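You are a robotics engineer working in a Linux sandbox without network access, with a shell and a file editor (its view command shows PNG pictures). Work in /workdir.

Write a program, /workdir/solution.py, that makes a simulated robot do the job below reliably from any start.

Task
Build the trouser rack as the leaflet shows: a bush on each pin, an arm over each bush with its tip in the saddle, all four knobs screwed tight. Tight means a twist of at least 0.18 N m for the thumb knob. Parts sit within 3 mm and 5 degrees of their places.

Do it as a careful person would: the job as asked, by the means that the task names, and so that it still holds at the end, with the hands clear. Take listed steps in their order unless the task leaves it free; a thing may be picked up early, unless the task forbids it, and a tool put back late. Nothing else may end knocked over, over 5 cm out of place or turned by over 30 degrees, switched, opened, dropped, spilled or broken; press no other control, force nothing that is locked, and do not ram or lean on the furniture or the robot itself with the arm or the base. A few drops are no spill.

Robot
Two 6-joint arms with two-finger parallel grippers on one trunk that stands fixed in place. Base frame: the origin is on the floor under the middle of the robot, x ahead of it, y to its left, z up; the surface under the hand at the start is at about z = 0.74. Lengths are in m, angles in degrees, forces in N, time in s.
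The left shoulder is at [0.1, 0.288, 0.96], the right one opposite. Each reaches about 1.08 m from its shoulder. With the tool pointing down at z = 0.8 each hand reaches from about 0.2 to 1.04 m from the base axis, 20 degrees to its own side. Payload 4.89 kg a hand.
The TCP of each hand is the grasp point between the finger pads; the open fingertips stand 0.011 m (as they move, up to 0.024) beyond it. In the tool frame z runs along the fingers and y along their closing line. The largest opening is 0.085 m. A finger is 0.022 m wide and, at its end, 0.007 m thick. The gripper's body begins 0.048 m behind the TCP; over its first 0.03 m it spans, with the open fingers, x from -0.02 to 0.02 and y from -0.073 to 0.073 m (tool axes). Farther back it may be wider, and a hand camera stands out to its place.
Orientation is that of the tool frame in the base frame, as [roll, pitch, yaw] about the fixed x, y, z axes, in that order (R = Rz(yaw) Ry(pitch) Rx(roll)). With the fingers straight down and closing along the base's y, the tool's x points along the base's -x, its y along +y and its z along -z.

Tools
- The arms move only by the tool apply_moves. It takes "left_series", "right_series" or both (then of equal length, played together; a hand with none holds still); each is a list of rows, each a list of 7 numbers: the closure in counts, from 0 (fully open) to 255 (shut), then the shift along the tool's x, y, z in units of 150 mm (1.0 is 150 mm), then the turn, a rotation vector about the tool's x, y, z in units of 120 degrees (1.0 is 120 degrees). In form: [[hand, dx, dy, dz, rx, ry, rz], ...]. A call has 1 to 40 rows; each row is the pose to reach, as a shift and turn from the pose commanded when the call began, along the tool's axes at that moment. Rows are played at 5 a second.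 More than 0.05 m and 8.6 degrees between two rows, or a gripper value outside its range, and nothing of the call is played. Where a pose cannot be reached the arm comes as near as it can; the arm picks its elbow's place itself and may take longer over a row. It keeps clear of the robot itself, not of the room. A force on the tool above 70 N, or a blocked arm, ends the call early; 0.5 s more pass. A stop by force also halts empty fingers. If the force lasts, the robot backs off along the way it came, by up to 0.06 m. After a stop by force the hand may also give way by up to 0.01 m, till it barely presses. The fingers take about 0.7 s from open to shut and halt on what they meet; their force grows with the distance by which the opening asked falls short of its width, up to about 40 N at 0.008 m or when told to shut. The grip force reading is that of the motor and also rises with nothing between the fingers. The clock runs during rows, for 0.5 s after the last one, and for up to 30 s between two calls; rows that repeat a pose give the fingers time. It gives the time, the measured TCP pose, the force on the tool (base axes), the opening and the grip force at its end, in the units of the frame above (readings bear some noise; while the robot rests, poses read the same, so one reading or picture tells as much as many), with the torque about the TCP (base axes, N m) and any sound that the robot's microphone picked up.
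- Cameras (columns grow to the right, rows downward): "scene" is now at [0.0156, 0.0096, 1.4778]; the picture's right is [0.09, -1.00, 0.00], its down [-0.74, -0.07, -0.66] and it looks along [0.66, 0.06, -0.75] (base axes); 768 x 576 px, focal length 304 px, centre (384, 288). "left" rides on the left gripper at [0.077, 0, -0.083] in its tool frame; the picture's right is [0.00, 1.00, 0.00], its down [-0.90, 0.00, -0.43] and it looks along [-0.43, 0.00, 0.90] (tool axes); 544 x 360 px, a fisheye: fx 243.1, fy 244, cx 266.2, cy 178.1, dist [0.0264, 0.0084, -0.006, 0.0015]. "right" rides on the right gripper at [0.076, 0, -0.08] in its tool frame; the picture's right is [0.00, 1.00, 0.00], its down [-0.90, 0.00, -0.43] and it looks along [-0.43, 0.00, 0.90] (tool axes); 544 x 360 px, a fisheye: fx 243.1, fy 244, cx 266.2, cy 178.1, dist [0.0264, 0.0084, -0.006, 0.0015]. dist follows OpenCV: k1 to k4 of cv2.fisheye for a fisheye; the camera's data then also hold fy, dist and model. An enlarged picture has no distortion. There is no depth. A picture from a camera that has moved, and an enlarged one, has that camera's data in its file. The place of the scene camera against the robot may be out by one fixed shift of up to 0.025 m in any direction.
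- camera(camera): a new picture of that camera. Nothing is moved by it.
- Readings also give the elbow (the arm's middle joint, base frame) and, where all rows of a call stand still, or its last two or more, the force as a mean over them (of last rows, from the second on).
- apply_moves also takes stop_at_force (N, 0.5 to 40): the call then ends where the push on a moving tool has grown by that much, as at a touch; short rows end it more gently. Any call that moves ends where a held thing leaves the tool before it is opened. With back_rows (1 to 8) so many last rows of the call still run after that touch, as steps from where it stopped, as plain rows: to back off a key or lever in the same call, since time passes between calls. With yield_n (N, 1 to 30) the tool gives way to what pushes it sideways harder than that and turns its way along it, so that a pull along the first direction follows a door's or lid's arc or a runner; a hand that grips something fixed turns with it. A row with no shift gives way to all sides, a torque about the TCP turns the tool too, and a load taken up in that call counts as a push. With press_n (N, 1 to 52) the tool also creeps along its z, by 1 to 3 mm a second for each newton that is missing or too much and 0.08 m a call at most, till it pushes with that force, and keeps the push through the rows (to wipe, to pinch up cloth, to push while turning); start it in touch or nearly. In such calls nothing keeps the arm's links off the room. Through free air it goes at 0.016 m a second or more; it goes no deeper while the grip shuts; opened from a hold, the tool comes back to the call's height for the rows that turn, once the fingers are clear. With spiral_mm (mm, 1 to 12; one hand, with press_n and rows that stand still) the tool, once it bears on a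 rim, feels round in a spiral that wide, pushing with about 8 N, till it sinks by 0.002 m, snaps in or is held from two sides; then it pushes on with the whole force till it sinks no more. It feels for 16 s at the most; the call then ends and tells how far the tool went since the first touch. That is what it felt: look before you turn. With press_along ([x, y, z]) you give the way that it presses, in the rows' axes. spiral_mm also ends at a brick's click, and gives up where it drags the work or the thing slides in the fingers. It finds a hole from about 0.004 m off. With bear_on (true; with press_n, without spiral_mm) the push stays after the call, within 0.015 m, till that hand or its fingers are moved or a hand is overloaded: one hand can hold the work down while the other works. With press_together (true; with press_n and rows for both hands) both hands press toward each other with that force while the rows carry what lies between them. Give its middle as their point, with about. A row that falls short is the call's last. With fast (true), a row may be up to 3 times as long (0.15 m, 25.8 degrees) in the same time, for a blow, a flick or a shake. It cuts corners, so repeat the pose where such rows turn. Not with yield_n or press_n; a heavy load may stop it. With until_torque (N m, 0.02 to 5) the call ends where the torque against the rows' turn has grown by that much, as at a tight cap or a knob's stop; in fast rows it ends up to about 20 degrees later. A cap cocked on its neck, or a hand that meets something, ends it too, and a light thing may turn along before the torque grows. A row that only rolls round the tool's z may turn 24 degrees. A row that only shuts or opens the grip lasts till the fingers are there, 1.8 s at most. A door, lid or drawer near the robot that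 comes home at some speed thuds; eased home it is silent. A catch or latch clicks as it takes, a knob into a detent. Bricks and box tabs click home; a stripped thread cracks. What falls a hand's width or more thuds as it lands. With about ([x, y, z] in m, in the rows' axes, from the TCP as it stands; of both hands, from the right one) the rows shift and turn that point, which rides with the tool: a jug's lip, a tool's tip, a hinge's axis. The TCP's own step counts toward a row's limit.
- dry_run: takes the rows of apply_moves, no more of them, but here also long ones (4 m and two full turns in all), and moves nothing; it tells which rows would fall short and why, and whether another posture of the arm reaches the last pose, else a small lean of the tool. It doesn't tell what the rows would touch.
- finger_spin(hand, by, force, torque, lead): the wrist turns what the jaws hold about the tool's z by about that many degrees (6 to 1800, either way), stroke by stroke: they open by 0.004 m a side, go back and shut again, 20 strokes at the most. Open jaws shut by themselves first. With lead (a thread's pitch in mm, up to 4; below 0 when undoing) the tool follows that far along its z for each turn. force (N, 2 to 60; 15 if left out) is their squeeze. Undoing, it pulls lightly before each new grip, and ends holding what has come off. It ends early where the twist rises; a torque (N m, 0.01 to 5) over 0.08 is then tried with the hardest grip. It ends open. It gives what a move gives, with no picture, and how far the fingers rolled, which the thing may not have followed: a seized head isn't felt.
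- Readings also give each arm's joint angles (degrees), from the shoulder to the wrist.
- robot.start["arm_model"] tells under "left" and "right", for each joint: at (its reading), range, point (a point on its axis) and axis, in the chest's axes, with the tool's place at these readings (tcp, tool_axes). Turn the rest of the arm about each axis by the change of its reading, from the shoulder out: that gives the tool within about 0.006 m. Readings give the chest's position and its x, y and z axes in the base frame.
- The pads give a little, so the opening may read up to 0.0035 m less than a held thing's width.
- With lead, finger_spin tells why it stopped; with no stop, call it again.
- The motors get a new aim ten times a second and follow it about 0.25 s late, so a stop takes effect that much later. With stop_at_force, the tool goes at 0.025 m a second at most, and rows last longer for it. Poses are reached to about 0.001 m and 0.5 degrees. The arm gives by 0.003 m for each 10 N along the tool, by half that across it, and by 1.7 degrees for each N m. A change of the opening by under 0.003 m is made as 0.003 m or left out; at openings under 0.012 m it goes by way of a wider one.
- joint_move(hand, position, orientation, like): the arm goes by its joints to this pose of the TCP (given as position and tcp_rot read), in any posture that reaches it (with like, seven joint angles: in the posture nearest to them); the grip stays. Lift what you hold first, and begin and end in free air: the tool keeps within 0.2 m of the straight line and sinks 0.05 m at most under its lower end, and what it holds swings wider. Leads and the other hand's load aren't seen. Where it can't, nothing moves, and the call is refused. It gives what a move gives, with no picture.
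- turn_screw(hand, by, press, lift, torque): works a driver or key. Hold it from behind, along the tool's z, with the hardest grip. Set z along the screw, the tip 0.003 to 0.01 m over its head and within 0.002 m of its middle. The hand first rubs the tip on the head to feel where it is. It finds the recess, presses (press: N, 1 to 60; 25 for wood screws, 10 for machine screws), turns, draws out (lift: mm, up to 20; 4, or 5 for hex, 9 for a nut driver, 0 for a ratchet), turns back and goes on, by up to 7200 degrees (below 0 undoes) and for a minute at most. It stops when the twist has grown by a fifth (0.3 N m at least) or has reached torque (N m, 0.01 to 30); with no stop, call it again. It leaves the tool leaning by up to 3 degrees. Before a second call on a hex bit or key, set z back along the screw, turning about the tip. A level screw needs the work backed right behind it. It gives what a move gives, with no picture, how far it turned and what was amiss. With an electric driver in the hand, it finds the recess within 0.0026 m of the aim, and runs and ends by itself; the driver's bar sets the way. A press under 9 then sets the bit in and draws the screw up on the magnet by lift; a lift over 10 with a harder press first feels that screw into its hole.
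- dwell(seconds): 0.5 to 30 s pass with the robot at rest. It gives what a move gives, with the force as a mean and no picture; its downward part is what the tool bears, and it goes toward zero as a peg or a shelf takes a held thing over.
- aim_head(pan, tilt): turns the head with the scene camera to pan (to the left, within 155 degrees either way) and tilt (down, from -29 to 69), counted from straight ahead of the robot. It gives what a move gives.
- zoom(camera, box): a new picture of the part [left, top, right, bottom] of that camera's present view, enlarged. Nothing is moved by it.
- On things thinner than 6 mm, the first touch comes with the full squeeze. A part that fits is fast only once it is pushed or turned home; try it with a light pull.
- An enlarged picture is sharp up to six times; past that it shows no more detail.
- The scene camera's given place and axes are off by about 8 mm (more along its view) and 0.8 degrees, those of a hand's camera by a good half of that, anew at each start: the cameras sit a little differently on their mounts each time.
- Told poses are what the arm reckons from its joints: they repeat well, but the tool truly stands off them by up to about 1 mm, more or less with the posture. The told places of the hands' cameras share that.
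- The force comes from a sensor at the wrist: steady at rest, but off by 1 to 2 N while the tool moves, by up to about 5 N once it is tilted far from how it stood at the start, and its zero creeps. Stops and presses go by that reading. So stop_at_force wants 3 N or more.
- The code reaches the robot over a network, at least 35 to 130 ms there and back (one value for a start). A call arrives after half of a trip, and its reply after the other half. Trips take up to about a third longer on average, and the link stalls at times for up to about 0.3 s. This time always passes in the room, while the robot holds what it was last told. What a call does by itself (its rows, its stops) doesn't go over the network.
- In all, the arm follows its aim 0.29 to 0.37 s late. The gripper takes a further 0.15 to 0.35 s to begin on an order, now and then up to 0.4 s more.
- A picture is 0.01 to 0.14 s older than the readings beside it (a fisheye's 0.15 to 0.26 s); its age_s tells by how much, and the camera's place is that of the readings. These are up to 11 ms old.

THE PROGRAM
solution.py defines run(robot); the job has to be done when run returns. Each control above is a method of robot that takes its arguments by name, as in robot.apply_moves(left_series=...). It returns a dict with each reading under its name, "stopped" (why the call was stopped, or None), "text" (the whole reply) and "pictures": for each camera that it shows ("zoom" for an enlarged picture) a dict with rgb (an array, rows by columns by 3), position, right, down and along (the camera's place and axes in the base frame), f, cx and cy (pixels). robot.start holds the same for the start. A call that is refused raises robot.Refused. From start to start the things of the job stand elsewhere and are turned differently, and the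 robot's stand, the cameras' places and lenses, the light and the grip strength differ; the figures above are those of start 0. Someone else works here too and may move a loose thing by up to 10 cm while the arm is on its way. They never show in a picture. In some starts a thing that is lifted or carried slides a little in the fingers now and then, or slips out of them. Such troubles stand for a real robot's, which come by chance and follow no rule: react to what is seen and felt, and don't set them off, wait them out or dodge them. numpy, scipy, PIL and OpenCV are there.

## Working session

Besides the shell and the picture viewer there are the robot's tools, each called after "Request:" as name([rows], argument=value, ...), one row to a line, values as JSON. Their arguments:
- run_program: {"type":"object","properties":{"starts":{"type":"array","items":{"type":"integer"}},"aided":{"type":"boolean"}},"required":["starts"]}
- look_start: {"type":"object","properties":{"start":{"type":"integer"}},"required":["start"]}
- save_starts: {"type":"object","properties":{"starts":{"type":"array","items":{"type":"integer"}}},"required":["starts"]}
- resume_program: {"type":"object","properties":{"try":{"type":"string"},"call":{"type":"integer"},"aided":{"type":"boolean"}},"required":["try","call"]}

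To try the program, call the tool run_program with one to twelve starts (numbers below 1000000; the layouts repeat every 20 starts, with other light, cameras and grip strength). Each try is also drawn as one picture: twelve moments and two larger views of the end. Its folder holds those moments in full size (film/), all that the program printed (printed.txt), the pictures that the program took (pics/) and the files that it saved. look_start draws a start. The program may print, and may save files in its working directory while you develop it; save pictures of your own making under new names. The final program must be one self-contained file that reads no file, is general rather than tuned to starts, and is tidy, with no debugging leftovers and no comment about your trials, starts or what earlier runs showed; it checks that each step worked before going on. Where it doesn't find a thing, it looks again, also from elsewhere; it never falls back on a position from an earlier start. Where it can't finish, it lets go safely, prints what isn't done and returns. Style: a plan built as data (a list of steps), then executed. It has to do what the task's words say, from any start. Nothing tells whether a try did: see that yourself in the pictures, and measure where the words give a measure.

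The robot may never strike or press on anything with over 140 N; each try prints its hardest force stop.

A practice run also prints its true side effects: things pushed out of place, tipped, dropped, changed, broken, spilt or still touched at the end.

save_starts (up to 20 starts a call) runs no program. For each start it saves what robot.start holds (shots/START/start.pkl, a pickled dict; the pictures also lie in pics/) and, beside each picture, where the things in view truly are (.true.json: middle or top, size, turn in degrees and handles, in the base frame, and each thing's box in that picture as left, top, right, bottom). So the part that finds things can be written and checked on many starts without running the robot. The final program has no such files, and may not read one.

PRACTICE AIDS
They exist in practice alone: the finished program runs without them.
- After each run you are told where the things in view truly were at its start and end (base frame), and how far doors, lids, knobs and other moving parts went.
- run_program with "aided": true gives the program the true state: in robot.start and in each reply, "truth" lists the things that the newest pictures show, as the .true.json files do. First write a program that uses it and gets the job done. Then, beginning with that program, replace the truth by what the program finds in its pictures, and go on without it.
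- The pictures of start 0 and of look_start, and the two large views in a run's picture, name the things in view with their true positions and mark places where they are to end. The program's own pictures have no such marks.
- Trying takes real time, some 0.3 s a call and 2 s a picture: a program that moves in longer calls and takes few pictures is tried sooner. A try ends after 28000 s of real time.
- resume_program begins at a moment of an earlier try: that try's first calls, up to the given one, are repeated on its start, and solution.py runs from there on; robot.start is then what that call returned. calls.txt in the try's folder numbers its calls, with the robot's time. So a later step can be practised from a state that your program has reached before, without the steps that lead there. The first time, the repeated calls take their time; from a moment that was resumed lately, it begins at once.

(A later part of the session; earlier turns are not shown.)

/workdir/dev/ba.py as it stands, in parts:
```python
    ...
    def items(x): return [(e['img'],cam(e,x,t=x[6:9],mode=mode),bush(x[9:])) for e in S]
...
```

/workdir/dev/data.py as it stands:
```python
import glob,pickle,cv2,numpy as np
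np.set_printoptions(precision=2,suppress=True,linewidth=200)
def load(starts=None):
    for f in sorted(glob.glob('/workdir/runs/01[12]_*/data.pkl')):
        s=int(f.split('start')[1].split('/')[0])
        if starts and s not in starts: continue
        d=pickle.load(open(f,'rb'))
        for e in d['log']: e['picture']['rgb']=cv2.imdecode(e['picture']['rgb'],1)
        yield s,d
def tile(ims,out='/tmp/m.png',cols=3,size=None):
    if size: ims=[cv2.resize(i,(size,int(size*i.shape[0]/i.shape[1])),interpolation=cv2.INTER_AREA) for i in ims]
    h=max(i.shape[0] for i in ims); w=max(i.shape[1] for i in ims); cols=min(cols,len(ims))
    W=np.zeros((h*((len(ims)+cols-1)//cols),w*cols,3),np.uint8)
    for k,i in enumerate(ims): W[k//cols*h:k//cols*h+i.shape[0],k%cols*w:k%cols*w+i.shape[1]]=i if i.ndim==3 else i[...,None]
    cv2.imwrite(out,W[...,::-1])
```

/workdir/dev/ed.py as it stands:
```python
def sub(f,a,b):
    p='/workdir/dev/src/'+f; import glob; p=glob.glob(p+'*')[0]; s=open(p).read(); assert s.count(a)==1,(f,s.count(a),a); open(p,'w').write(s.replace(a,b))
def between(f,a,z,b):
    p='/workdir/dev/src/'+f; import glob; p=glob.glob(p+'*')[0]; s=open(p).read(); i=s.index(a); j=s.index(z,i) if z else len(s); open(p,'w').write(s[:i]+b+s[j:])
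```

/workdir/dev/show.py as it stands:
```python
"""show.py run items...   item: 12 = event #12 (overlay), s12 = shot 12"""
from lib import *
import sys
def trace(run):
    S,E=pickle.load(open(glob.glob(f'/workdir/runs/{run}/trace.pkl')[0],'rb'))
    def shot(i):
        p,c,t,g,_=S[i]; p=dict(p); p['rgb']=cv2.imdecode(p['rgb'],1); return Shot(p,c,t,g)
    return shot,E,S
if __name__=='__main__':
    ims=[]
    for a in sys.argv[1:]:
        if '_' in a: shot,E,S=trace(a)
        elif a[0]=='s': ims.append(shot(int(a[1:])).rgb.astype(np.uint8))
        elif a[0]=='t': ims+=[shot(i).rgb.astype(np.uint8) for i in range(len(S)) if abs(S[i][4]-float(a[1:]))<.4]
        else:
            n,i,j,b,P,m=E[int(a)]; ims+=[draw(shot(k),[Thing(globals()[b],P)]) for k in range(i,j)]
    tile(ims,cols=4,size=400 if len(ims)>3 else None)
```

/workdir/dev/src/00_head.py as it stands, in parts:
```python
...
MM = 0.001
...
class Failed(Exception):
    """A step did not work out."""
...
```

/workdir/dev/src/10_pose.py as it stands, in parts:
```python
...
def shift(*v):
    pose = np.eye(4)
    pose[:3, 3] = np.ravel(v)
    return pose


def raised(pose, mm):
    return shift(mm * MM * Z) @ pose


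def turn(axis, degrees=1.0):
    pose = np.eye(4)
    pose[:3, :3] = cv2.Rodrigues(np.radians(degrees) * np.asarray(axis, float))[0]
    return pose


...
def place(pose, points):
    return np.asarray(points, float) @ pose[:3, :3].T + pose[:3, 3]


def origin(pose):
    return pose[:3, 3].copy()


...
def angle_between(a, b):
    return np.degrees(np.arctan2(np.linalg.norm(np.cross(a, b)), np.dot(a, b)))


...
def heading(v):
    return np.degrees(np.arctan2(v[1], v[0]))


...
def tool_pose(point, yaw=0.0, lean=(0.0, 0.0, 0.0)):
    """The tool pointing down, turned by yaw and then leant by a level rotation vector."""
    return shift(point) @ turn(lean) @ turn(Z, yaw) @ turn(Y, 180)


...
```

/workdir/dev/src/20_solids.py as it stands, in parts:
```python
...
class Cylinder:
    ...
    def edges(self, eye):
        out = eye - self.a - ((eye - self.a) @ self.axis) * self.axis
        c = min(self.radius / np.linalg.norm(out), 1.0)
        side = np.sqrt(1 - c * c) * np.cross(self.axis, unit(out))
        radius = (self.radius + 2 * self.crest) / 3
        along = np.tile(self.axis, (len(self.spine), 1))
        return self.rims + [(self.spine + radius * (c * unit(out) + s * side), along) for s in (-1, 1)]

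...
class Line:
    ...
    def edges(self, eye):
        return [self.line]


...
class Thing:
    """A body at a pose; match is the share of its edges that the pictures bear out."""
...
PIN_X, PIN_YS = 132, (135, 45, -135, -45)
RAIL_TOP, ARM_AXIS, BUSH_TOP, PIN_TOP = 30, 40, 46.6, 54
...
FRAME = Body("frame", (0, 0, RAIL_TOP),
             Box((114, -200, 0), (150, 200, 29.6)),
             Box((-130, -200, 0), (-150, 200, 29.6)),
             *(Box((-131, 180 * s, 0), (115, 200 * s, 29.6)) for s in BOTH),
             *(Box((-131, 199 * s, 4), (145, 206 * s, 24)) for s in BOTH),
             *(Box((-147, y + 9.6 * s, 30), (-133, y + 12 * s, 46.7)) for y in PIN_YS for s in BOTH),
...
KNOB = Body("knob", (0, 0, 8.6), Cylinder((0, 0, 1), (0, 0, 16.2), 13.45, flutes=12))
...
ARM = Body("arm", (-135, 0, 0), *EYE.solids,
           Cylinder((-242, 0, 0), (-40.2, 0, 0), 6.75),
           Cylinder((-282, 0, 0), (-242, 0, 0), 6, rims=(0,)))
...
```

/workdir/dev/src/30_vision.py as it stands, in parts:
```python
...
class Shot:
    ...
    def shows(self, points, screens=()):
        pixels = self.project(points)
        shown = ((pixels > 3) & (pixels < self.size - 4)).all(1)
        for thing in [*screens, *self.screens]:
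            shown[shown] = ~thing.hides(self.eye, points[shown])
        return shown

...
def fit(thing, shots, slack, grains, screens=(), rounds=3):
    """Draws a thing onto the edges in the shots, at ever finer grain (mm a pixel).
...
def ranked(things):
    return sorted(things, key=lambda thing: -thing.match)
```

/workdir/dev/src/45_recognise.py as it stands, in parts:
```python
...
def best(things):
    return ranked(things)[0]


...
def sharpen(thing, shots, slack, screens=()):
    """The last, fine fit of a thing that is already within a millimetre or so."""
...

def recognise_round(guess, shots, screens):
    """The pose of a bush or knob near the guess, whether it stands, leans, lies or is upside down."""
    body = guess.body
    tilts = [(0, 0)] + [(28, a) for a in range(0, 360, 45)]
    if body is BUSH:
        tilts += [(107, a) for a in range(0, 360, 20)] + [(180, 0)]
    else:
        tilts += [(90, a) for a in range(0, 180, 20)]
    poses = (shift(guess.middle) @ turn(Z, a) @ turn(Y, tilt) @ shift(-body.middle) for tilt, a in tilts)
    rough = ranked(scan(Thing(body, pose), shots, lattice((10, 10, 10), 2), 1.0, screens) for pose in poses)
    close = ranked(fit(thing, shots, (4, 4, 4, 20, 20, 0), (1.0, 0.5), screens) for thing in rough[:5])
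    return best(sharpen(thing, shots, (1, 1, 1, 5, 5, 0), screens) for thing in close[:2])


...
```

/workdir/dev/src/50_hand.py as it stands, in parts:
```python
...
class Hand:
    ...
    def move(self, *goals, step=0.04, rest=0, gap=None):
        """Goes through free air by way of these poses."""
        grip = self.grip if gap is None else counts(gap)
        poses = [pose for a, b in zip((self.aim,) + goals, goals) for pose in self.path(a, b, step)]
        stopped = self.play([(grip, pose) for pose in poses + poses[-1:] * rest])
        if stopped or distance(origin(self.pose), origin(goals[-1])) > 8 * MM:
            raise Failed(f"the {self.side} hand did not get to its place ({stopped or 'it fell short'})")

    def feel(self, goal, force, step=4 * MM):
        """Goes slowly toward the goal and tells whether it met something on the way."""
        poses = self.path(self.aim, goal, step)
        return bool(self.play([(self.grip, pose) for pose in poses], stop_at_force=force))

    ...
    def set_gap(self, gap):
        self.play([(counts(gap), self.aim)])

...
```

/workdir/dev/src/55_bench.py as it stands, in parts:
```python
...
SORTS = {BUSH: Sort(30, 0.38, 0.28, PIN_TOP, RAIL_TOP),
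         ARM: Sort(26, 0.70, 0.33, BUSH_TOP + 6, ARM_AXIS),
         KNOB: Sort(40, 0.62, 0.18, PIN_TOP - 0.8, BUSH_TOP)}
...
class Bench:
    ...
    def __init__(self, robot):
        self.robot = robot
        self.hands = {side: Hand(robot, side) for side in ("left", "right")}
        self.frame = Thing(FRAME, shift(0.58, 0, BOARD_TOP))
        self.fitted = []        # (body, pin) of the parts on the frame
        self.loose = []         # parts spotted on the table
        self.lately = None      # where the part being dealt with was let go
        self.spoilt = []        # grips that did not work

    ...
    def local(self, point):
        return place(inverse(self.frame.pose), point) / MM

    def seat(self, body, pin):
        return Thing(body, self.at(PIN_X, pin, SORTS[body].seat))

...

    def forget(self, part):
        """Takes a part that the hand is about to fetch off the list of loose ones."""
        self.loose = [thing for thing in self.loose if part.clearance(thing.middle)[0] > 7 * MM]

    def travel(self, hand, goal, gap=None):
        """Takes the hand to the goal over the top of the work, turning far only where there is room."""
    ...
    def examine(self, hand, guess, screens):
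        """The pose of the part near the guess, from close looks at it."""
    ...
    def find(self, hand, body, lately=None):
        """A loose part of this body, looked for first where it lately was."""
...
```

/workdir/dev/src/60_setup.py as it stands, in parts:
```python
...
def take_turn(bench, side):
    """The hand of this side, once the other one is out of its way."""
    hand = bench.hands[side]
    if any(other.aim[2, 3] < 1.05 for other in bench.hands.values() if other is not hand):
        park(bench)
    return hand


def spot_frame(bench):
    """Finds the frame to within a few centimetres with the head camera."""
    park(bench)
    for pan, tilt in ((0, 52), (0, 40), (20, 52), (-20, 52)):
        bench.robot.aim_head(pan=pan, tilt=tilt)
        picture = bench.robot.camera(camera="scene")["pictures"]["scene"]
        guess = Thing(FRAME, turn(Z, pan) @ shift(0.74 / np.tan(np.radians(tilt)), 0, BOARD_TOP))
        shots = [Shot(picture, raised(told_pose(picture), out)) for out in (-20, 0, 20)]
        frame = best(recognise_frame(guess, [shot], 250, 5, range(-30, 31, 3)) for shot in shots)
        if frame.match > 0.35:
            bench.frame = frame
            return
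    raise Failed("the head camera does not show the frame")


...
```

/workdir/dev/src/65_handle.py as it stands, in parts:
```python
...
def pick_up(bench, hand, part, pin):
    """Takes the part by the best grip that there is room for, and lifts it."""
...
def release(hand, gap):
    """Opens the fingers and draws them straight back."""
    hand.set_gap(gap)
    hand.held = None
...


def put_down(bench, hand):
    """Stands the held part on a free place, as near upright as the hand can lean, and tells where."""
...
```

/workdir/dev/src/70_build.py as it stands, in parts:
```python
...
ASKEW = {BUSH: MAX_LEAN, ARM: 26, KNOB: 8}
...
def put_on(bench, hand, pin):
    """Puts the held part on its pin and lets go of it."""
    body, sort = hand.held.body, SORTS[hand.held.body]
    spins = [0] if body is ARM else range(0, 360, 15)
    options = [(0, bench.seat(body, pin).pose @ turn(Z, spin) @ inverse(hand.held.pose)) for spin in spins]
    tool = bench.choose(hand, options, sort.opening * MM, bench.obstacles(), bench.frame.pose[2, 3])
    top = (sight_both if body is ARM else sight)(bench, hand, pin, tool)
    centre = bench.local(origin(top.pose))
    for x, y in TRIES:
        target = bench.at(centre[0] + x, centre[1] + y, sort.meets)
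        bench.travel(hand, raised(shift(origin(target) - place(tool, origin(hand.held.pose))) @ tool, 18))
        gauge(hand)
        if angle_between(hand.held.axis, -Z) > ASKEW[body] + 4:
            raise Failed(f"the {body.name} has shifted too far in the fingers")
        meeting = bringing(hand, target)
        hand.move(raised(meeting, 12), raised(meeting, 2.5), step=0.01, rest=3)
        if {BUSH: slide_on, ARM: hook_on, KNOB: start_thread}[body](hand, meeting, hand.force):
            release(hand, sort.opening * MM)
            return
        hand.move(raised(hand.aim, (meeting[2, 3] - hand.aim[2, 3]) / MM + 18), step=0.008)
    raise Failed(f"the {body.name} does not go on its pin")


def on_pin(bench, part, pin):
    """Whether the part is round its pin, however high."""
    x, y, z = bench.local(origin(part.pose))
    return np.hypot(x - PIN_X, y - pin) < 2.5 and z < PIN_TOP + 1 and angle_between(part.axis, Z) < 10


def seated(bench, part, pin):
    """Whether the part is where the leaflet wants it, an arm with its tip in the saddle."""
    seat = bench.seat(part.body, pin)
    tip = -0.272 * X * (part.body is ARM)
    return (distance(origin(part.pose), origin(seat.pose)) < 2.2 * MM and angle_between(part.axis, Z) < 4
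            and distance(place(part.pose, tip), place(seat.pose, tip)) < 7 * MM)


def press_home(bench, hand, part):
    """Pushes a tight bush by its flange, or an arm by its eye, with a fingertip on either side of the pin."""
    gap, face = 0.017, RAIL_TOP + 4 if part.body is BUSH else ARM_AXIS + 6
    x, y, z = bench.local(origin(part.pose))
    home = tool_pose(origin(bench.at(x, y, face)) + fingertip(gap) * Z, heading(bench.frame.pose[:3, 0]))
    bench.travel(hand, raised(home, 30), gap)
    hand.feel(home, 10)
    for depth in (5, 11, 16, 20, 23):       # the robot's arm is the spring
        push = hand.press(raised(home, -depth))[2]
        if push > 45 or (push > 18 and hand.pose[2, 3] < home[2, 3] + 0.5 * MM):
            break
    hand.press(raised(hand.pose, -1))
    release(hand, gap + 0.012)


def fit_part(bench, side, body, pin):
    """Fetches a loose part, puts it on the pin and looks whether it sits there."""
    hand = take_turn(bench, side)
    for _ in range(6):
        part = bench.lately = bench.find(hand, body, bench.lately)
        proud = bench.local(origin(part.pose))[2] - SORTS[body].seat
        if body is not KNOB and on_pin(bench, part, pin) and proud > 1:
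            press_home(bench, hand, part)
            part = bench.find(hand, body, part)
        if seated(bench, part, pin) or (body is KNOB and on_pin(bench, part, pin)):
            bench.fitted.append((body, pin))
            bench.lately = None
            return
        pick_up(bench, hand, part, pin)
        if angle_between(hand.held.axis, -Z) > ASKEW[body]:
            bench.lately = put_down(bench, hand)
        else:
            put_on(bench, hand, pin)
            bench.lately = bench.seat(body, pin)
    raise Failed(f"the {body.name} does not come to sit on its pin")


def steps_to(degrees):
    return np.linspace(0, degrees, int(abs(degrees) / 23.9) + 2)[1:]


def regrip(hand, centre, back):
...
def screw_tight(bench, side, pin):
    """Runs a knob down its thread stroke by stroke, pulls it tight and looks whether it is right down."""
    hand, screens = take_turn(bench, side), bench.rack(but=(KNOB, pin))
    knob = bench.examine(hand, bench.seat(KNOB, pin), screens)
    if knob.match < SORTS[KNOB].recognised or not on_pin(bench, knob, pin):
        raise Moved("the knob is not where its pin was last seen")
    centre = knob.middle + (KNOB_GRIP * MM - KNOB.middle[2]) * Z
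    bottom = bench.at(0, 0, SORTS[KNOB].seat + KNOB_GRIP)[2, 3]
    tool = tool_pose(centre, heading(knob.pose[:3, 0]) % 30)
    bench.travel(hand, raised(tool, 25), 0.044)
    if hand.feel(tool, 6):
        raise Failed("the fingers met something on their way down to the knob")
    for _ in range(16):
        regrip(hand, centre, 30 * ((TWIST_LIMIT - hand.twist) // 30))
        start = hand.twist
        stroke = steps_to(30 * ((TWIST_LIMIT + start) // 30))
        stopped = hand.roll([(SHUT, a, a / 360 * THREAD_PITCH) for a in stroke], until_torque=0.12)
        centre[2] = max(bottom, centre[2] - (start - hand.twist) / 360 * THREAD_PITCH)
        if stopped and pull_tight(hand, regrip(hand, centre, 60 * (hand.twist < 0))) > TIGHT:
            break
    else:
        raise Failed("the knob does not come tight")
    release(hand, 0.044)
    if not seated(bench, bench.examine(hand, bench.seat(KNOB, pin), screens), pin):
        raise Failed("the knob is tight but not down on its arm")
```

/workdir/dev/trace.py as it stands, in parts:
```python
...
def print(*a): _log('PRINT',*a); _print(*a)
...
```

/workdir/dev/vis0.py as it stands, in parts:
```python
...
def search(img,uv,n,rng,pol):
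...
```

```bash
cd /workdir; for s in 100 104 111 114 108 109; do echo == $s; cat runs/022_start$s/printed.txt | head -20; done; grep -n -B12 -A6 "missed" runs/022_start111/log.txt | cut -c1-200 | head -60
```

```text
== 100
Trying to put the bush on the inner left pin: the bush is no longer where it was seen
Trying to put the knob on the outer left pin: the left hand did not get to its place (stopped in row 5 (left hand): the held thing left the tool; the commanded pose is now the measured one)
Trying to put the knob on the outer left pin: the fingers met something on their way down to the knob
Trying to put the knob on the outer left pin: the fingers met something on their way down to the knob
Trying to put the knob on the outer left pin: the knob is no longer where it was seen
Trying to put the knob on the inner right pin: the right hand did not get to its place (stopped in row 6 (right hand): the held thing left the tool; the commanded pose is now the measured one)
The rack is built: four bushes, four arms, four knobs screwed tight.
== 104
Trying to put the arm on the inner left pin: the left hand did not get to its place (stopped in row 6 (left hand): the held thing left the tool; the commanded pose is now the measured one)
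Trying to put the knob on the inner right pin: the right hand did not get to its place (stopped in row 16 (right hand): the held thing left the tool; the commanded pose is now the measured one)
The rack is built: four bushes, four arms, four knobs screwed tight.
== 111
Trying to put the bush on the inner right pin: the fingers missed the bush
The rack is built: four bushes, four arms, four knobs screwed tight.
== 114
Trying to put the knob on the inner right pin: the fingers missed the knob
The rack is built: four bushes, four arms, four knobs screwed tight.
== 108
Trying to put the arm on the outer right pin: the pin is not where the frame was last seen
Trying to put the arm on the outer right pin: the pin is not where the frame was last seen
Trying to put the arm on the outer right pin: the pin is not where the frame was last seen
Trying to put the arm on the outer right pin: the pin is not where the frame was last seen
Trying to put the arm on the outer right pin: the pin is not where the frame was last seen
Trying to put the arm on the outer right pin: the pin is not where the frame was last seen
Not done: put the arm on the outer right pin; put the arm on the inner right pin; put the knob on the outer left pin; put the knob on the inner left pin; put the knob on the outer right pin; put the knob on the inner right pin.
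== 109
Trying to put the arm on the outer left pin: the pin is not where the frame was last seen
Trying to put the arm on the outer left pin: the pin is not where the frame was last seen
Trying to put the arm on the outer left pin: the pin is not where the frame was last seen
Trying to put the arm on the outer left pin: the pin is not where the frame was last seen
Trying to put the arm on the outer left pin: the pin is not where the frame was last seen
Trying to put the arm on the outer left pin: the pin is not where the frame was last seen
Not done: put the arm on the outer left pin; put the arm on the inner left pin; put the arm on the outer right pin; put the arm on the inner right pin; put the knob on the outer left pin; put the knob on the inner left pin; put the knob on the outer right pin; put the knob on the inner right pin.
43- 201.0 choose [ 131.5 -134.9   58.5] yaw 2 lean [-0. -0.] room 5.9 floor 35.5
44- 208.5 sight #13 pin [ 132.03 -135.01    0.  ] m 0.53 frame [526.15 -98.84 748.17   1.48]
45- 210.8 gauge #14 [-0.59  0.11 28.62] axis [ 0.1 -0.5 59.8] gap 13.6 m 0.88 | truth d[ 0.6  0.4 -0.7] t0
46- 214.6 press F [ 0.  -0.9  0.6] err [ 0.34 -0.52  0.51]
47- 216.6 feel False F [ 0.  -0.8  0.8] err [ 0.3 -0.7  0.3]
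48- 216.6 slide_on True free [ 0.6 -0.7 -0.6]
49- 226.8 examine #15 bush [ 131.8 -135.4   30.5] tilt 0.2 hd -0.1 m 0.80 | truth d[ 0.4  0.2 -0.3] t0
50- 226.8 carry_out ===== put the bush on the outer right pin True  real 271 call 122
51- 232.0 survey s44 b[ -11 -266]0.61 a[ -20 -378]0.98 a[ -22 -312]0.98 k[ 130 -271]1.10 k[ -69 -244]0.83
52- 241.2 examine #16 bush [  -9.2 -266.1    0.3] tilt 0.3 hd 0.0 m 0.80 | truth d[-0.1 -0.1 -0.5] t0
53- 241.2 choose [  -9.  -266.2   29.3] yaw -15 lean [0. 0.] room 12.4 floor 6.2
54- 248.4 feel False F [ 0.  -1.2  0.3] err [ 0.  -0.   0.1]
55: 250.3 PRINT Trying to put the bush on the inner right pin: the fingers missed the bush
56- 260.8 examine #17 bush [   6.  -252.     7.6] tilt 36.5 hd -134.3 m 0.00 | truth d[-47.9 -21.6   5.4] t0
57- 266.1 survey s52 b[  47 -235]0.60 a[ -23 -312]0.98 a[ -23 -380]0.98 k[ 130 -271]1.07 k[ -71 -244]0.83
58- 275.7 examine #18 bush [  50.8 -233.5    0.6] tilt 0.2 hd -0.0 m 0.80 | truth d[-0.   0.  -0.2] t0
59- 275.7 choose [  50.9 -233.6   29.6] yaw -60 lean [0. 0.] room 7.3 floor 6.2
60- 282.0 feel False F [-0.5 -1.6  0.2] err [ 0.1  0.1 -0.5]
61- 285.3 gauge #19 [-0.39 -0.01 28.48] axis [-0.2 -0.  59.9] gap 14.0 m 0.60 | truth d[ 0.4 -0.4 -0.7] t0
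```

```bash
cd /workdir; grep -n -B5 -A5 "missed" runs/022_start114/log.txt | cut -c1-180; echo; grep -n -B4 -A14 "PRINT Trying" runs/022_start104/log.txt | cut -c1-180
```

```text
190- 826.7 carry_out ===== put the knob on the outer right pin True  real 1188 call 461
191- 831.8 survey s171 k[ -14 -243]0.98
192- 841.3 examine #65 knob [  -2.6 -239.6   -0.5] tilt 0.4 hd 0.8 m 0.50 | truth d[ 0.4 -0.1  1.5] t0
193- 841.3 choose [  -2.5 -239.5   25.7] yaw 61 lean [-0.  0.] room 9.6 floor 3.5
194- 851.9 feel False F [0.5 0.7 0.7] err [ 0.3 -0.4 -0.1]
195: 853.2 PRINT Trying to put the knob on the inner right pin: the fingers missed the knob
196- 865.6 examine #66 knob [   2.9 -238.6   -0.2] tilt 104.5 hd -123.6 m 0.02 | truth d[18.6 70.5 -9. ] t0
197- 870.2 survey s179 k[ -27 -303]1.08
198- 879.5 examine #67 knob [ -17.9 -300.8   -0.4] tilt 0.1 hd 44.5 m 0.54 | truth d[ 0.7 -0.9  1.5] t0
199- 879.5 choose [ -17.8 -300.8   25.8] yaw -16 lean [-0.  0.] room 47.4 floor 3.5
200- 887.1 feel False F [1.2 1.6 0.5] err [-0.2  0.1 -0.2]

82- 392.2 examine #27 arm [137.7 315.7  14.8] tilt 0.5 hd -0.1 m 0.70 | truth d[-0.3  0.2  0.9] t0
83- 392.2 choose [ 82.6 316.6  28.1] yaw -0 lean [-0. -0.] room 4.4 floor 5.0
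84- 398.8 feel False F [0.9 0.4 0.7] err [-0.1  0.3  0.2]
85- 402.2 STOP call 218 stopped in row 6 (left hand): the held thing left the tool; the commanded pose is now the measured one
86: 402.2 PRINT Trying to put the arm on the inner left pin: the left hand did not get to its place (stopped in row 6 (left hand): the held thing left the tool; the commanded pose 
87- 409.6 examine #28 arm [141.7 315.2  14.7] tilt 0.6 hd -0.5 m 0.70 | truth d[-0.2 -0.1  0.4] t0
88- 409.6 choose [ 86.6 316.6  27.9] yaw -1 lean [-0. -0.] room 4.5 floor 4.7
89- 416.3 feel False F [ 0.4 -0.5  0.6] err [-0.4  0.   0.1]
90- 419.7 gauge #29 [-55.31  -0.03  13.06] axis [-0.1 -0.5  0. ] gap 13.3 m 0.79 | truth d[0.  0.  0.8] t1
91- 419.7 choose [76.7 45.2 53. ] yaw 1 lean [-1. -0.] room 26.5 floor 29.7
92- 425.6 sight #30 pin [132.46 135.01   0.  ] m 0.49 frame [626.8  -42.15 749.13   0.87]
93- 430.5 sight #31 bush [132.38  45.23  30.  ] m 0.76 frame [625.29 -42.23 749.11   0.87]
94- 433.1 gauge #32 [-55.41  -0.13  13.22] axis [-0.  -0.6 -0.1] gap 13.3 m 0.76 | truth d[0.2 0.3 1.5] t0
95- 437.8 STOP call 244 stopped in row 9 (left hand): the force on the tool changed by as much as was asked; the commanded pose now lies on the row's line, as far along as the tool
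96- 437.8 feel True F [0.1 0.2 0.1] err [-0.  -0.3  7.2]
97- 444.6 examine #33 arm [132.9  45.3  48.6] tilt 1.7 hd 0.0 m 0.69 | truth d[ 0.5 -0.   0.7] t2
98- 450.4 STOP call 252 stopped in row 8 (left hand): the force on the tool changed by as much as was asked; the commanded pose now lies on the row's line, as far along as the tool
99- 450.4 feel True F [0.  0.8 2. ] err [0.5 0.1 8. ]
100- 453.1 press F [-1.9  2.1 22.3] err [ 0.71 -0.62 11.22]
--
206- 870.1 feel False F [ 0.7  0.  -0.4] err [-0.6  0.3  0. ]
207- 873.6 gauge #67 [ 0.    0.17 25.54] axis [ -3.2  -2.3 -28.1] gap 27.0 m 0.51 | truth d[-0.8 -1.   1.2] t28
208- 873.6 choose [130.4 -44.5  72.1] yaw 14 lean [-1. -4.] room 8.4 floor 48.9
209- 877.6 STOP call 492 stopped in row 16 (right hand): the held thing left the tool; the commanded pose is now the measured one
210: 877.6 PRINT Trying to put the knob on the inner right pin: the right hand did not get to its place (stopped in row 16 (right hand): the held thing left the tool; the commanded
211- 888.7 examine #68 knob [  65.4 -167.9   -2.6] tilt 18.5 hd 89.5 m 0.05 | truth d[-66.3 -31.4 -54.2] t0
212- 893.3 survey s183 k[  91 -328]1.07
213- 903.0 examine #69 knob [ 101.  -331.5   14.2] tilt 89.5 hd -140.4 m 0.42 | truth d[ 0.3 -0.4  1.5] t90
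214- 903.0 choose [  88.2 -318.5   31.3] yaw -41 lean [-22. -20.] room 6.5 floor 6.4
215- 910.8 feel False F [0.4 1.3 0.3] err [ 0.   0.2 -0.2]
216- 914.1 gauge #70 [-7.16 -0.15 24.07] axis [60.6  0.1  0.5] gap 27.4 m 0.50 | truth d[-0.3  0.6  1.6] t90
217- 914.1 choose [   7.1 -289.8   29.7] yaw 1 lean [-1. 33.] room 34.6 floor 6.7
218- 921.9 STOP call 516 stopped in row 8 (right hand): the force on the tool changed by as much as was asked; the commanded pose now lies on the row's line, as far along as the to
219- 921.9 feel True F [ 1.4 -0.7  1.4] err [ 0.4 -0.   1.5]
220- 924.6 put_down knob [   0.5 -290.1    6.1] tilt 0.0 hd -179.3 m 0.50 | truth d[-79.4  18.9 -37.1] t90
221- 932.8 examine #71 knob [   1.3 -289.8    0.1] tilt 0.2 hd 90.9 m 0.56 | truth d[-0.5  0.2  2. ] t0
222- 932.8 choose [   1.4 -289.8   26.3] yaw 1 lean [-0.  0.] room 39.7 floor 3.5
223- 940.3 feel False F [ 1.2 -0.2 -0.7] err [ 0.1 -0.1  0. ]
224- 943.5 gauge #72 [-0.05 -0.39 24.57] axis [ 0.   3.  86.5] gap 27.0 m 0.49 | truth d[-0.5  0.4  1.4] t0
```

```bash
cd /workdir; grep -n -B3 -A9 "PRINT Trying to put the knob" runs/022_start100/log.txt | cut -c1-180
```

```text
143- 618.7 gauge #50 [ 0.37 -0.1  26.31] axis [-4.2 -0.5  0.1] gap 26.8 m 0.47 | truth d[ 0.5 -0.2  1.8] t0
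144- 618.7 choose [130.4 135.4  72.9] yaw 2 lean [-0. -4.] room 9.2 floor 50.3
145- 620.4 STOP call 364 stopped in row 5 (left hand): the held thing left the tool; the commanded pose is now the measured one
146: 620.4 PRINT Trying to put the knob on the outer left pin: the left hand did not get to its place (stopped in row 5 (left hand): the held thing left the tool; the commanded pos
147- 630.8 examine #51 knob [135.7 188.7  17.1] tilt 82.0 hd 24.2 m 0.27 | truth d[-18.2 -43.2  11.2] t0
148- 630.8 choose [131.5 207.8  34.2] yaw 83 lean [-33. -15.] room -7.0 floor 0.5
149- 637.5 STOP call 375 stopped in row 9 (left hand): the force on the tool changed by as much as was asked; the commanded pose now lies on the row's line, as far along as the too
150- 637.5 feel True F [0.  1.  2.7] err [-4.  10.9 15.9]
151: 637.5 PRINT Trying to put the knob on the outer left pin: the fingers met something on their way down to the knob
152- 649.7 examine #52 knob [137.8 195.2  11.1] tilt 22.8 hd -62.0 m 0.19 | truth d[-14.6 -47.9  12. ] t0
153- 649.7 choose [141.  183.3  36. ] yaw 56 lean [28.  6.] room -5.5 floor -1.7
154- 656.3 STOP call 386 stopped in row 8 (left hand): the force on the tool changed by as much as was asked; the commanded pose now lies on the row's line, as far along as the too
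155- 656.3 feel True F [2.6 0.6 0.5] err [  3.2 -11.8  22.5]
156: 656.3 PRINT Trying to put the knob on the outer left pin: the fingers met something on their way down to the knob
157- 667.5 examine #53 knob [138.3 181.4  15. ] tilt 102.2 hd -52.4 m 0.98 | truth d[-15.4 -50.4   6.1] t0
158- 667.5 choose [135.4 194.   32.1] yaw 92 lean [-12.  -9.] room -8.1 floor 7.2
159: 671.4 PRINT Trying to put the knob on the outer left pin: the knob is no longer where it was seen
160- 683.6 examine #54 knob [128.1 180.2  -5.4] tilt 0.0 hd -10.0 m 0.00 | truth d[-25.4 -60.4  -3.9] t0
161- 687.7 survey s157 k[142 241]1.27 k[ 49 272]1.22 k[124 381]0.67 k[122 311]0.63
162- 697.0 examine #55 knob [155.2 239.4   0. ] tilt 0.2 hd -93.5 m 0.55 | truth d[-0.2 -0.4  1.6] t0
163- 697.0 choose [152.4 238.1  27.7] yaw 26 lean [ 5. -9.] room 9.5 floor 3.7
164- 704.4 feel False F [0.4 0.4 1.3] err [ 0.2 -0.6 -0. ]
165- 707.8 gauge #56 [ 1.74 -0.45 27.69] axis [-11.8   2.6 -58.1] gap 26.8 m 0.57 | truth d[0.2 0.2 0.7] t0
166- 707.8 choose [ -3.4 387.8  26.5] yaw 23 lean [  7. -10.] room 65.5 floor 2.2
167- 714.4 STOP call 420 stopped in row 8 (left hand): the force on the tool changed by as much as was asked; the commanded pose now lies on the row's line, as far along as the too
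168- 714.4 feel True F [0.7 0.3 2.2] err [0.5 0.4 2.6]
--
226- 942.8 choose [  -1.1 -258.    26.1] yaw 18 lean [ 0. -0.] room 17.6 floor 3.5
227- 950.8 feel False F [-0.2  0.4  0.4] err [ 0.3  0.1 -0.7]
228- 953.9 STOP call 549 stopped in row 6 (right hand): the held thing left the tool; the commanded pose is now the measured one
229: 953.9 PRINT Trying to put the knob on the inner right pin: the right hand did not get to its place (stopped in row 6 (right hand): the held thing left the tool; the commanded 
230- 964.5 examine #74 knob [  -1.9 -259.    -0.2] tilt 0.2 hd 17.6 m 0.54 | truth d[-0.1 -0.3  1.7] t0
231- 964.5 choose [  -2. -259.   26.] yaw -12 lean [-0. -0.] room 17.7 floor 3.5
232- 971.4 feel False F [-0.2  0.3  0.4] err [ 0.2  0.4 -0.1]
233- 975.1 gauge #75 [-0.01 -0.18 26.3 ] axis [ 0.3 -0.1 29.9] gap 26.8 m 0.50 | truth d[ 0.8 -0.2  0.8] t0
234- 975.1 choose [132.  -44.8  72.9] yaw 32 lean [-0.  0.] room 9.2 floor 51.1
235- 982.0 sight #76 pin [132.33 -44.64   0.  ] m 0.54 frame [683.83 114.78 749.26   1.75]
236- 984.3 gauge #77 [ 0.53 -0.29 26.09] axis [-3.4  2.4 29.1] gap 26.8 m 0.43 | truth d[0.3 0.6 1.3] t0
237- 987.8 press F [-1.4  1.7  1. ] err [-0.3  -0.49  0.48]
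238- 993.6 press F [ 3.1 -1.3 -2.1] err [-0.26 -0.63 -0.84]
```

```bash
cd /workdir/dev; python3 show.py 022_start104 69 70 71 72; cat lib.py | head -40
```

```text
import os; os.environ['OMP_NUM_THREADS']=os.environ['OPENBLAS_NUM_THREADS']='1'
from data import *
import time
for _f in sorted(glob.glob('/workdir/dev/src/*.py')): exec(compile(open(_f).read(),_f,'exec'))
def draw(shot,things,screens=(),grain=0.2):
    im=shot.rgb.astype(np.uint8).copy()
    for t in things:
        for o in outlines(t,[shot],grain,screens):
            w,s=o.nearest_edges()
            for p,a,b in zip(shot.project(o.points),w,s): cv2.circle(im,(int(p[0]*16),int(p[1]*16)),26,(0,255,0) if abs(a)<1 and b>.4 else (255,0,0),-1,cv2.LINE_AA,4)
    return im
def six(T): return np.r_[origin(T)*1000,Rotation.from_matrix(T[:3,:3]).as_rotvec(degrees=True)]
def mk(e,mount=None):
    if e['tool'] is None: return Shot(e['picture'],told_pose(e['picture']))
    return Shot(e['picture'],e['tool']@mount,e['tool'],e['gap'])
M0=shift(0.0768,0,-0.0833); M0[:3,:3]=Rotation.from_matrix(np.array([[0,1,0],[-0.9026,0,-0.4305],[-0.4305,0,0.9026]]).T).as_matrix()
def true_frame(d):
    fr=[t for t in d['things'] if t['name']=='rack frame'][0]; return shift(*fr['centre'][:2],0.748)@turn(Z,fr['yaw']+90)
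def dm(M): return np.r_[(origin(M)-origin(M0))*1000,six(M@inverse(M0))[3:]]
```

View /tmp/m.png

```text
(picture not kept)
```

```bash
cd /workdir/dev; cp -r src /tmp/src_022; python3 - <<'E'
from ed import *
between('70','def on_pin(','def press_home(','''def on_pin(bench, part, pin):
    """Whether the part is round its pin, however high."""
    x, y, z = bench.local(origin(part.pose))
    return np.hypot(x - PIN_X, y - pin) < 4.5 and z < PIN_TOP + 1 and angle_between(part.axis, Z) < 10


def proud(bench, part):
    """By how many mm a part on its pin stands higher than its seat."""
    return bench.local(origin(part.pose))[2] - SORTS[part.body].seat


def in_saddle(bench, arm, pin):
    _, y, z = bench.local(place(arm.pose, -0.272 * X))
    return abs(y - pin) < 10 and abs(z - ARM_AXIS) < 6


def lay_tip(bench, hand, arm, pin):
    """Swings an arm whose eye is on its bush until its tip lies in the saddle."""
    opening = SORTS[ARM].opening * MM
    tool, home = (tool_pose(place(it.pose, -0.225 * X) + 0.0135 * Z, heading(it.pose[:3, 0]))
                  for it in (arm, bench.seat(ARM, pin)))
    bench.travel(hand, raised(tool, 45), opening)
    hand.feel(tool, 6)
    hand.set_gap(0)
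    over = raised(home, 12)
    hand.move(shift((over[2, 3] - tool[2, 3]) * Z) @ tool, over, step=4 * MM)
    hand.feel(home, 5)
    release(hand, opening)


''')
between('70','def fit_part(','def steps_to(','''def fit_part(bench, side, body, pin):
    """Looks at the part and does what it needs next, until it is seen to sit on its pin."""
    hand, sort, presses = take_turn(bench, side), SORTS[body], 0
    for _ in range(10):
        part = bench.lately = bench.find(hand, body, bench.lately)
        perched = proud(bench, part) > sort.meets - sort.seat - 1.5
        if not on_pin(bench, part, pin) or (perched and presses):
            pick_up(bench, hand, part, pin)
            if angle_between(hand.held.axis, -Z) > ASKEW[body]:
                bench.lately = put_down(bench, hand)
            else:
                put_on(bench, hand, pin)
                bench.lately, presses = bench.seat(body, pin), 0
        elif body is not KNOB and proud(bench, part) > (1.0, 1.5, 2.2)[min(presses, 2)]:
            press_home(bench, hand, part)
            presses += 1
        elif body is ARM and not in_saddle(bench, part, pin):
            lay_tip(bench, hand, part, pin)
            bench.lately = bench.seat(body, pin)
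        else:
            bench.note_fitted(part, pin)
            return
    raise Failed(f"the {body.name} does not come to sit on its pin")


''')
sub('70','''    if not seated(bench, bench.examine(hand, bench.seat(KNOB, pin), screens), pin):
''','''    knob = bench.examine(hand, bench.seat(KNOB, pin), screens)
    if not on_pin(bench, knob, pin) or proud(bench, knob) > 2.5:
''')
sub('70','''    top = (sight_both if body is ARM else sight)(bench, hand, pin, tool)''','''    top = (sight_both if body is ARM and not bench.squared else sight)(bench, hand, pin, tool)''')
sub('55','''        self.fitted = []        # (body, pin) of the parts on the frame
''','''        self.squared = False    # whether a seated arm has given the frame's exact heading
        self.fitted = []        # (body, pin) of the parts on the frame
''')
sub('55','''    def forget(self, part):''','''    def note_fitted(self, part, pin):
        """Adds a seated part to the rack; an arm also shows how the frame lies after the pressing."""
        self.fitted.append((part.body, pin))
        self.lately = None
        if part.body is ARM:
            pose = shift(*origin(part.pose)[:2], self.frame.pose[2, 3]) @ turn(Z, heading(part.pose[:3, 0]))
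            self.frame, self.squared = Thing(FRAME, pose @ shift(-PIN_X * MM, -pin * MM, 0)), True

    def forget(self, part):''')
sub('60','''        if frame.match > 0.35:
            bench.frame = frame
''','''        if frame.match > 0.35:
            bench.frame, bench.squared = frame, False
''')
sub('45','''def recognise_round(''','''def discounted(thing, shots, screens):
    """The thing with its match marked down if most of it would be hidden."""
    shown = np.mean([shot.shows(thing.edges(shot.eye)[0], screens).mean() for shot in shots])
    return Thing(thing.body, thing.pose, thing.match * min(1.0, shown / 0.6))


def recognise_round(''')
sub('45','''    close = ranked(fit(thing, shots, (4, 4, 4, 20, 20, 0), (1.0, 0.5), screens) for thing in rough[:5])
    return best(sharpen(thing, shots, (1, 1, 1, 5, 5, 0), screens) for thing in close[:2])''','''    close = (fit(thing, shots, (4, 4, 4, 20, 20, 0), (1.0, 0.5), screens) for thing in rough[:5])
    close = ranked(discounted(thing, shots, screens) for thing in close)
    sharp = (sharpen(thing, shots, (1, 1, 1, 5, 5, 0), screens) for thing in close[:2])
    return best(discounted(thing, shots, screens) for thing in sharp)''')
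E
python3 - <<'E'
import glob,re,numpy as np,collections
D=collections.defaultdict(list)
for d in sorted(glob.glob('/workdir/runs/022_*')):
    for l in open(d+'/log.txt'):
        m=re.search(r'(examine) #\d+ (\w+) .* m (\S+) \| truth d\[(.*?)\]',l)
        if m: D[m[1],m[2],np.linalg.norm([float(x) for x in m[4].split()])<5].append(float(m[3]))
        m=re.search(r'gauge #\d+ \[\s*(\S+).* gap (\S+) m (\S+)',l)
        if m: D['gauge','knob' if float(m[2])>20 else 'arm' if abs(float(m[1]))>30 else 'bush',True].append(float(m[3]))
        m=re.search(r'sight #\d+ (\w+) .* m (\S+)',l)
        if m: D['sight',m[1],True].append(float(m[2]))
for k,v in sorted(D.items()): v=np.sort(v); print(k,len(v),v[:8] if k[2] else v,np.median(v))
E
cat t_rec.py
```

```text
('examine', 'arm', np.False_) 3 [0.19 0.19 0.33] 0.19
('examine', 'arm', np.True_) 117 [0.52 0.53 0.55 0.57 0.57 0.58 0.58 0.58] 0.7
('examine', 'bush', np.False_) 2 [0.   0.01] 0.005
('examine', 'bush', np.True_) 87 [0.69 0.7  0.7  0.71 0.71 0.71 0.71 0.72] 0.77
('examine', 'knob', np.False_) 6 [0.   0.02 0.05 0.19 0.27 0.98] 0.12
('examine', 'knob', np.True_) 73 [0.42 0.5  0.5  0.52 0.52 0.52 0.52 0.52] 0.58
('gauge', 'arm', True) 85 [0.49 0.53 0.56 0.6  0.61 0.63 0.66 0.67] 0.74
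('gauge', 'bush', True) 80 [0.6  0.65 0.66 0.66 0.67 0.67 0.68 0.69] 0.76
('gauge', 'knob', True) 72 [0.36 0.4  0.4  0.41 0.42 0.42 0.42 0.42] 0.49
('sight', 'bush', True) 66 [0.67 0.67 0.68 0.68 0.69 0.69 0.7  0.72] 0.76
('sight', 'pin', True) 89 [0.35 0.38 0.39 0.43 0.44 0.46 0.46 0.46] 0.52
from lib import *
MS=pickle.load(open('mounts.pkl','rb')); ims=[]; ime=[]
rng=np.random.default_rng(0)
for s,d in load():
  F=Thing(FRAME,true_frame(d)); rows={}
  for side in ('left','right'):
    g=lambda t:[e for e in d['log'] if e['tag']==t and e['side']==side]
    for n,b in ():
        B=g(n)
        for k in range(0,len(B),3):
            t=B[k]['thing']; shots=[mk(e,MS[s,side]) for e in B[k:k+3]]; c=np.array(t['centre']); t0=time.time()
            f=recognise_round(Thing(b,shift(*(c[:2]+rng.uniform(-.005,.005,2)),.748)),shots,[F])
            rows.setdefault(n,[]).append('%.2f d%.0f t%.0f/%s'%(f.match,distance(f.middle,c)/MM,angle_between(f.axis,Z),t.get('tilt')))
            if b is KNOB and f.match<.4: ims.append(draw(shots[0],[f])[100:444,100:444])
    for k,e in enumerate(g('armwide')):
        t=e['thing']; c=np.array(t['centre']); sh=mk(e,MS[s,side]); t0=time.time()
        G=Thing(ARM,shift(*c[:2],.756)@turn(Z,t['yaw']+90+rng.uniform(-2,2))@shift(.135+rng.uniform(-.03,.03),rng.uniform(-.004,.004),0))
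        W=recognise_rod(G,[sh],[F]); shots=[mk(x,MS[s,side]) for x in g('eye')[2*k:2*k+2]]
        f=recognise_arm(Thing(ARM,shift(origin(W[0].pose))@turn(Z,heading(W[0].pose[:3,0]))),shots+[sh],[F])
        rows.setdefault('arm',[]).append('%.2f/%.2f %.2f d%.0f y%.1f t%.0f/%s'%(W[0].match,W[1].match,f.match,distance(f.middle,c)/MM,wrap(heading(f.pose[:3,0])-t['yaw']-90),angle_between(f.axis,Z),t.get('tilt')))
        if f.match<.42 or angle_between(f.axis,Z)>8: ime.append(draw(shots[0],[f])[170:514,100:444])
  for n in rows: print(s,n,*rows[n],sep=' | ')
print(time.time()-t0); tile(ims[:8]+ime[:10],cols=6,size=280)
```

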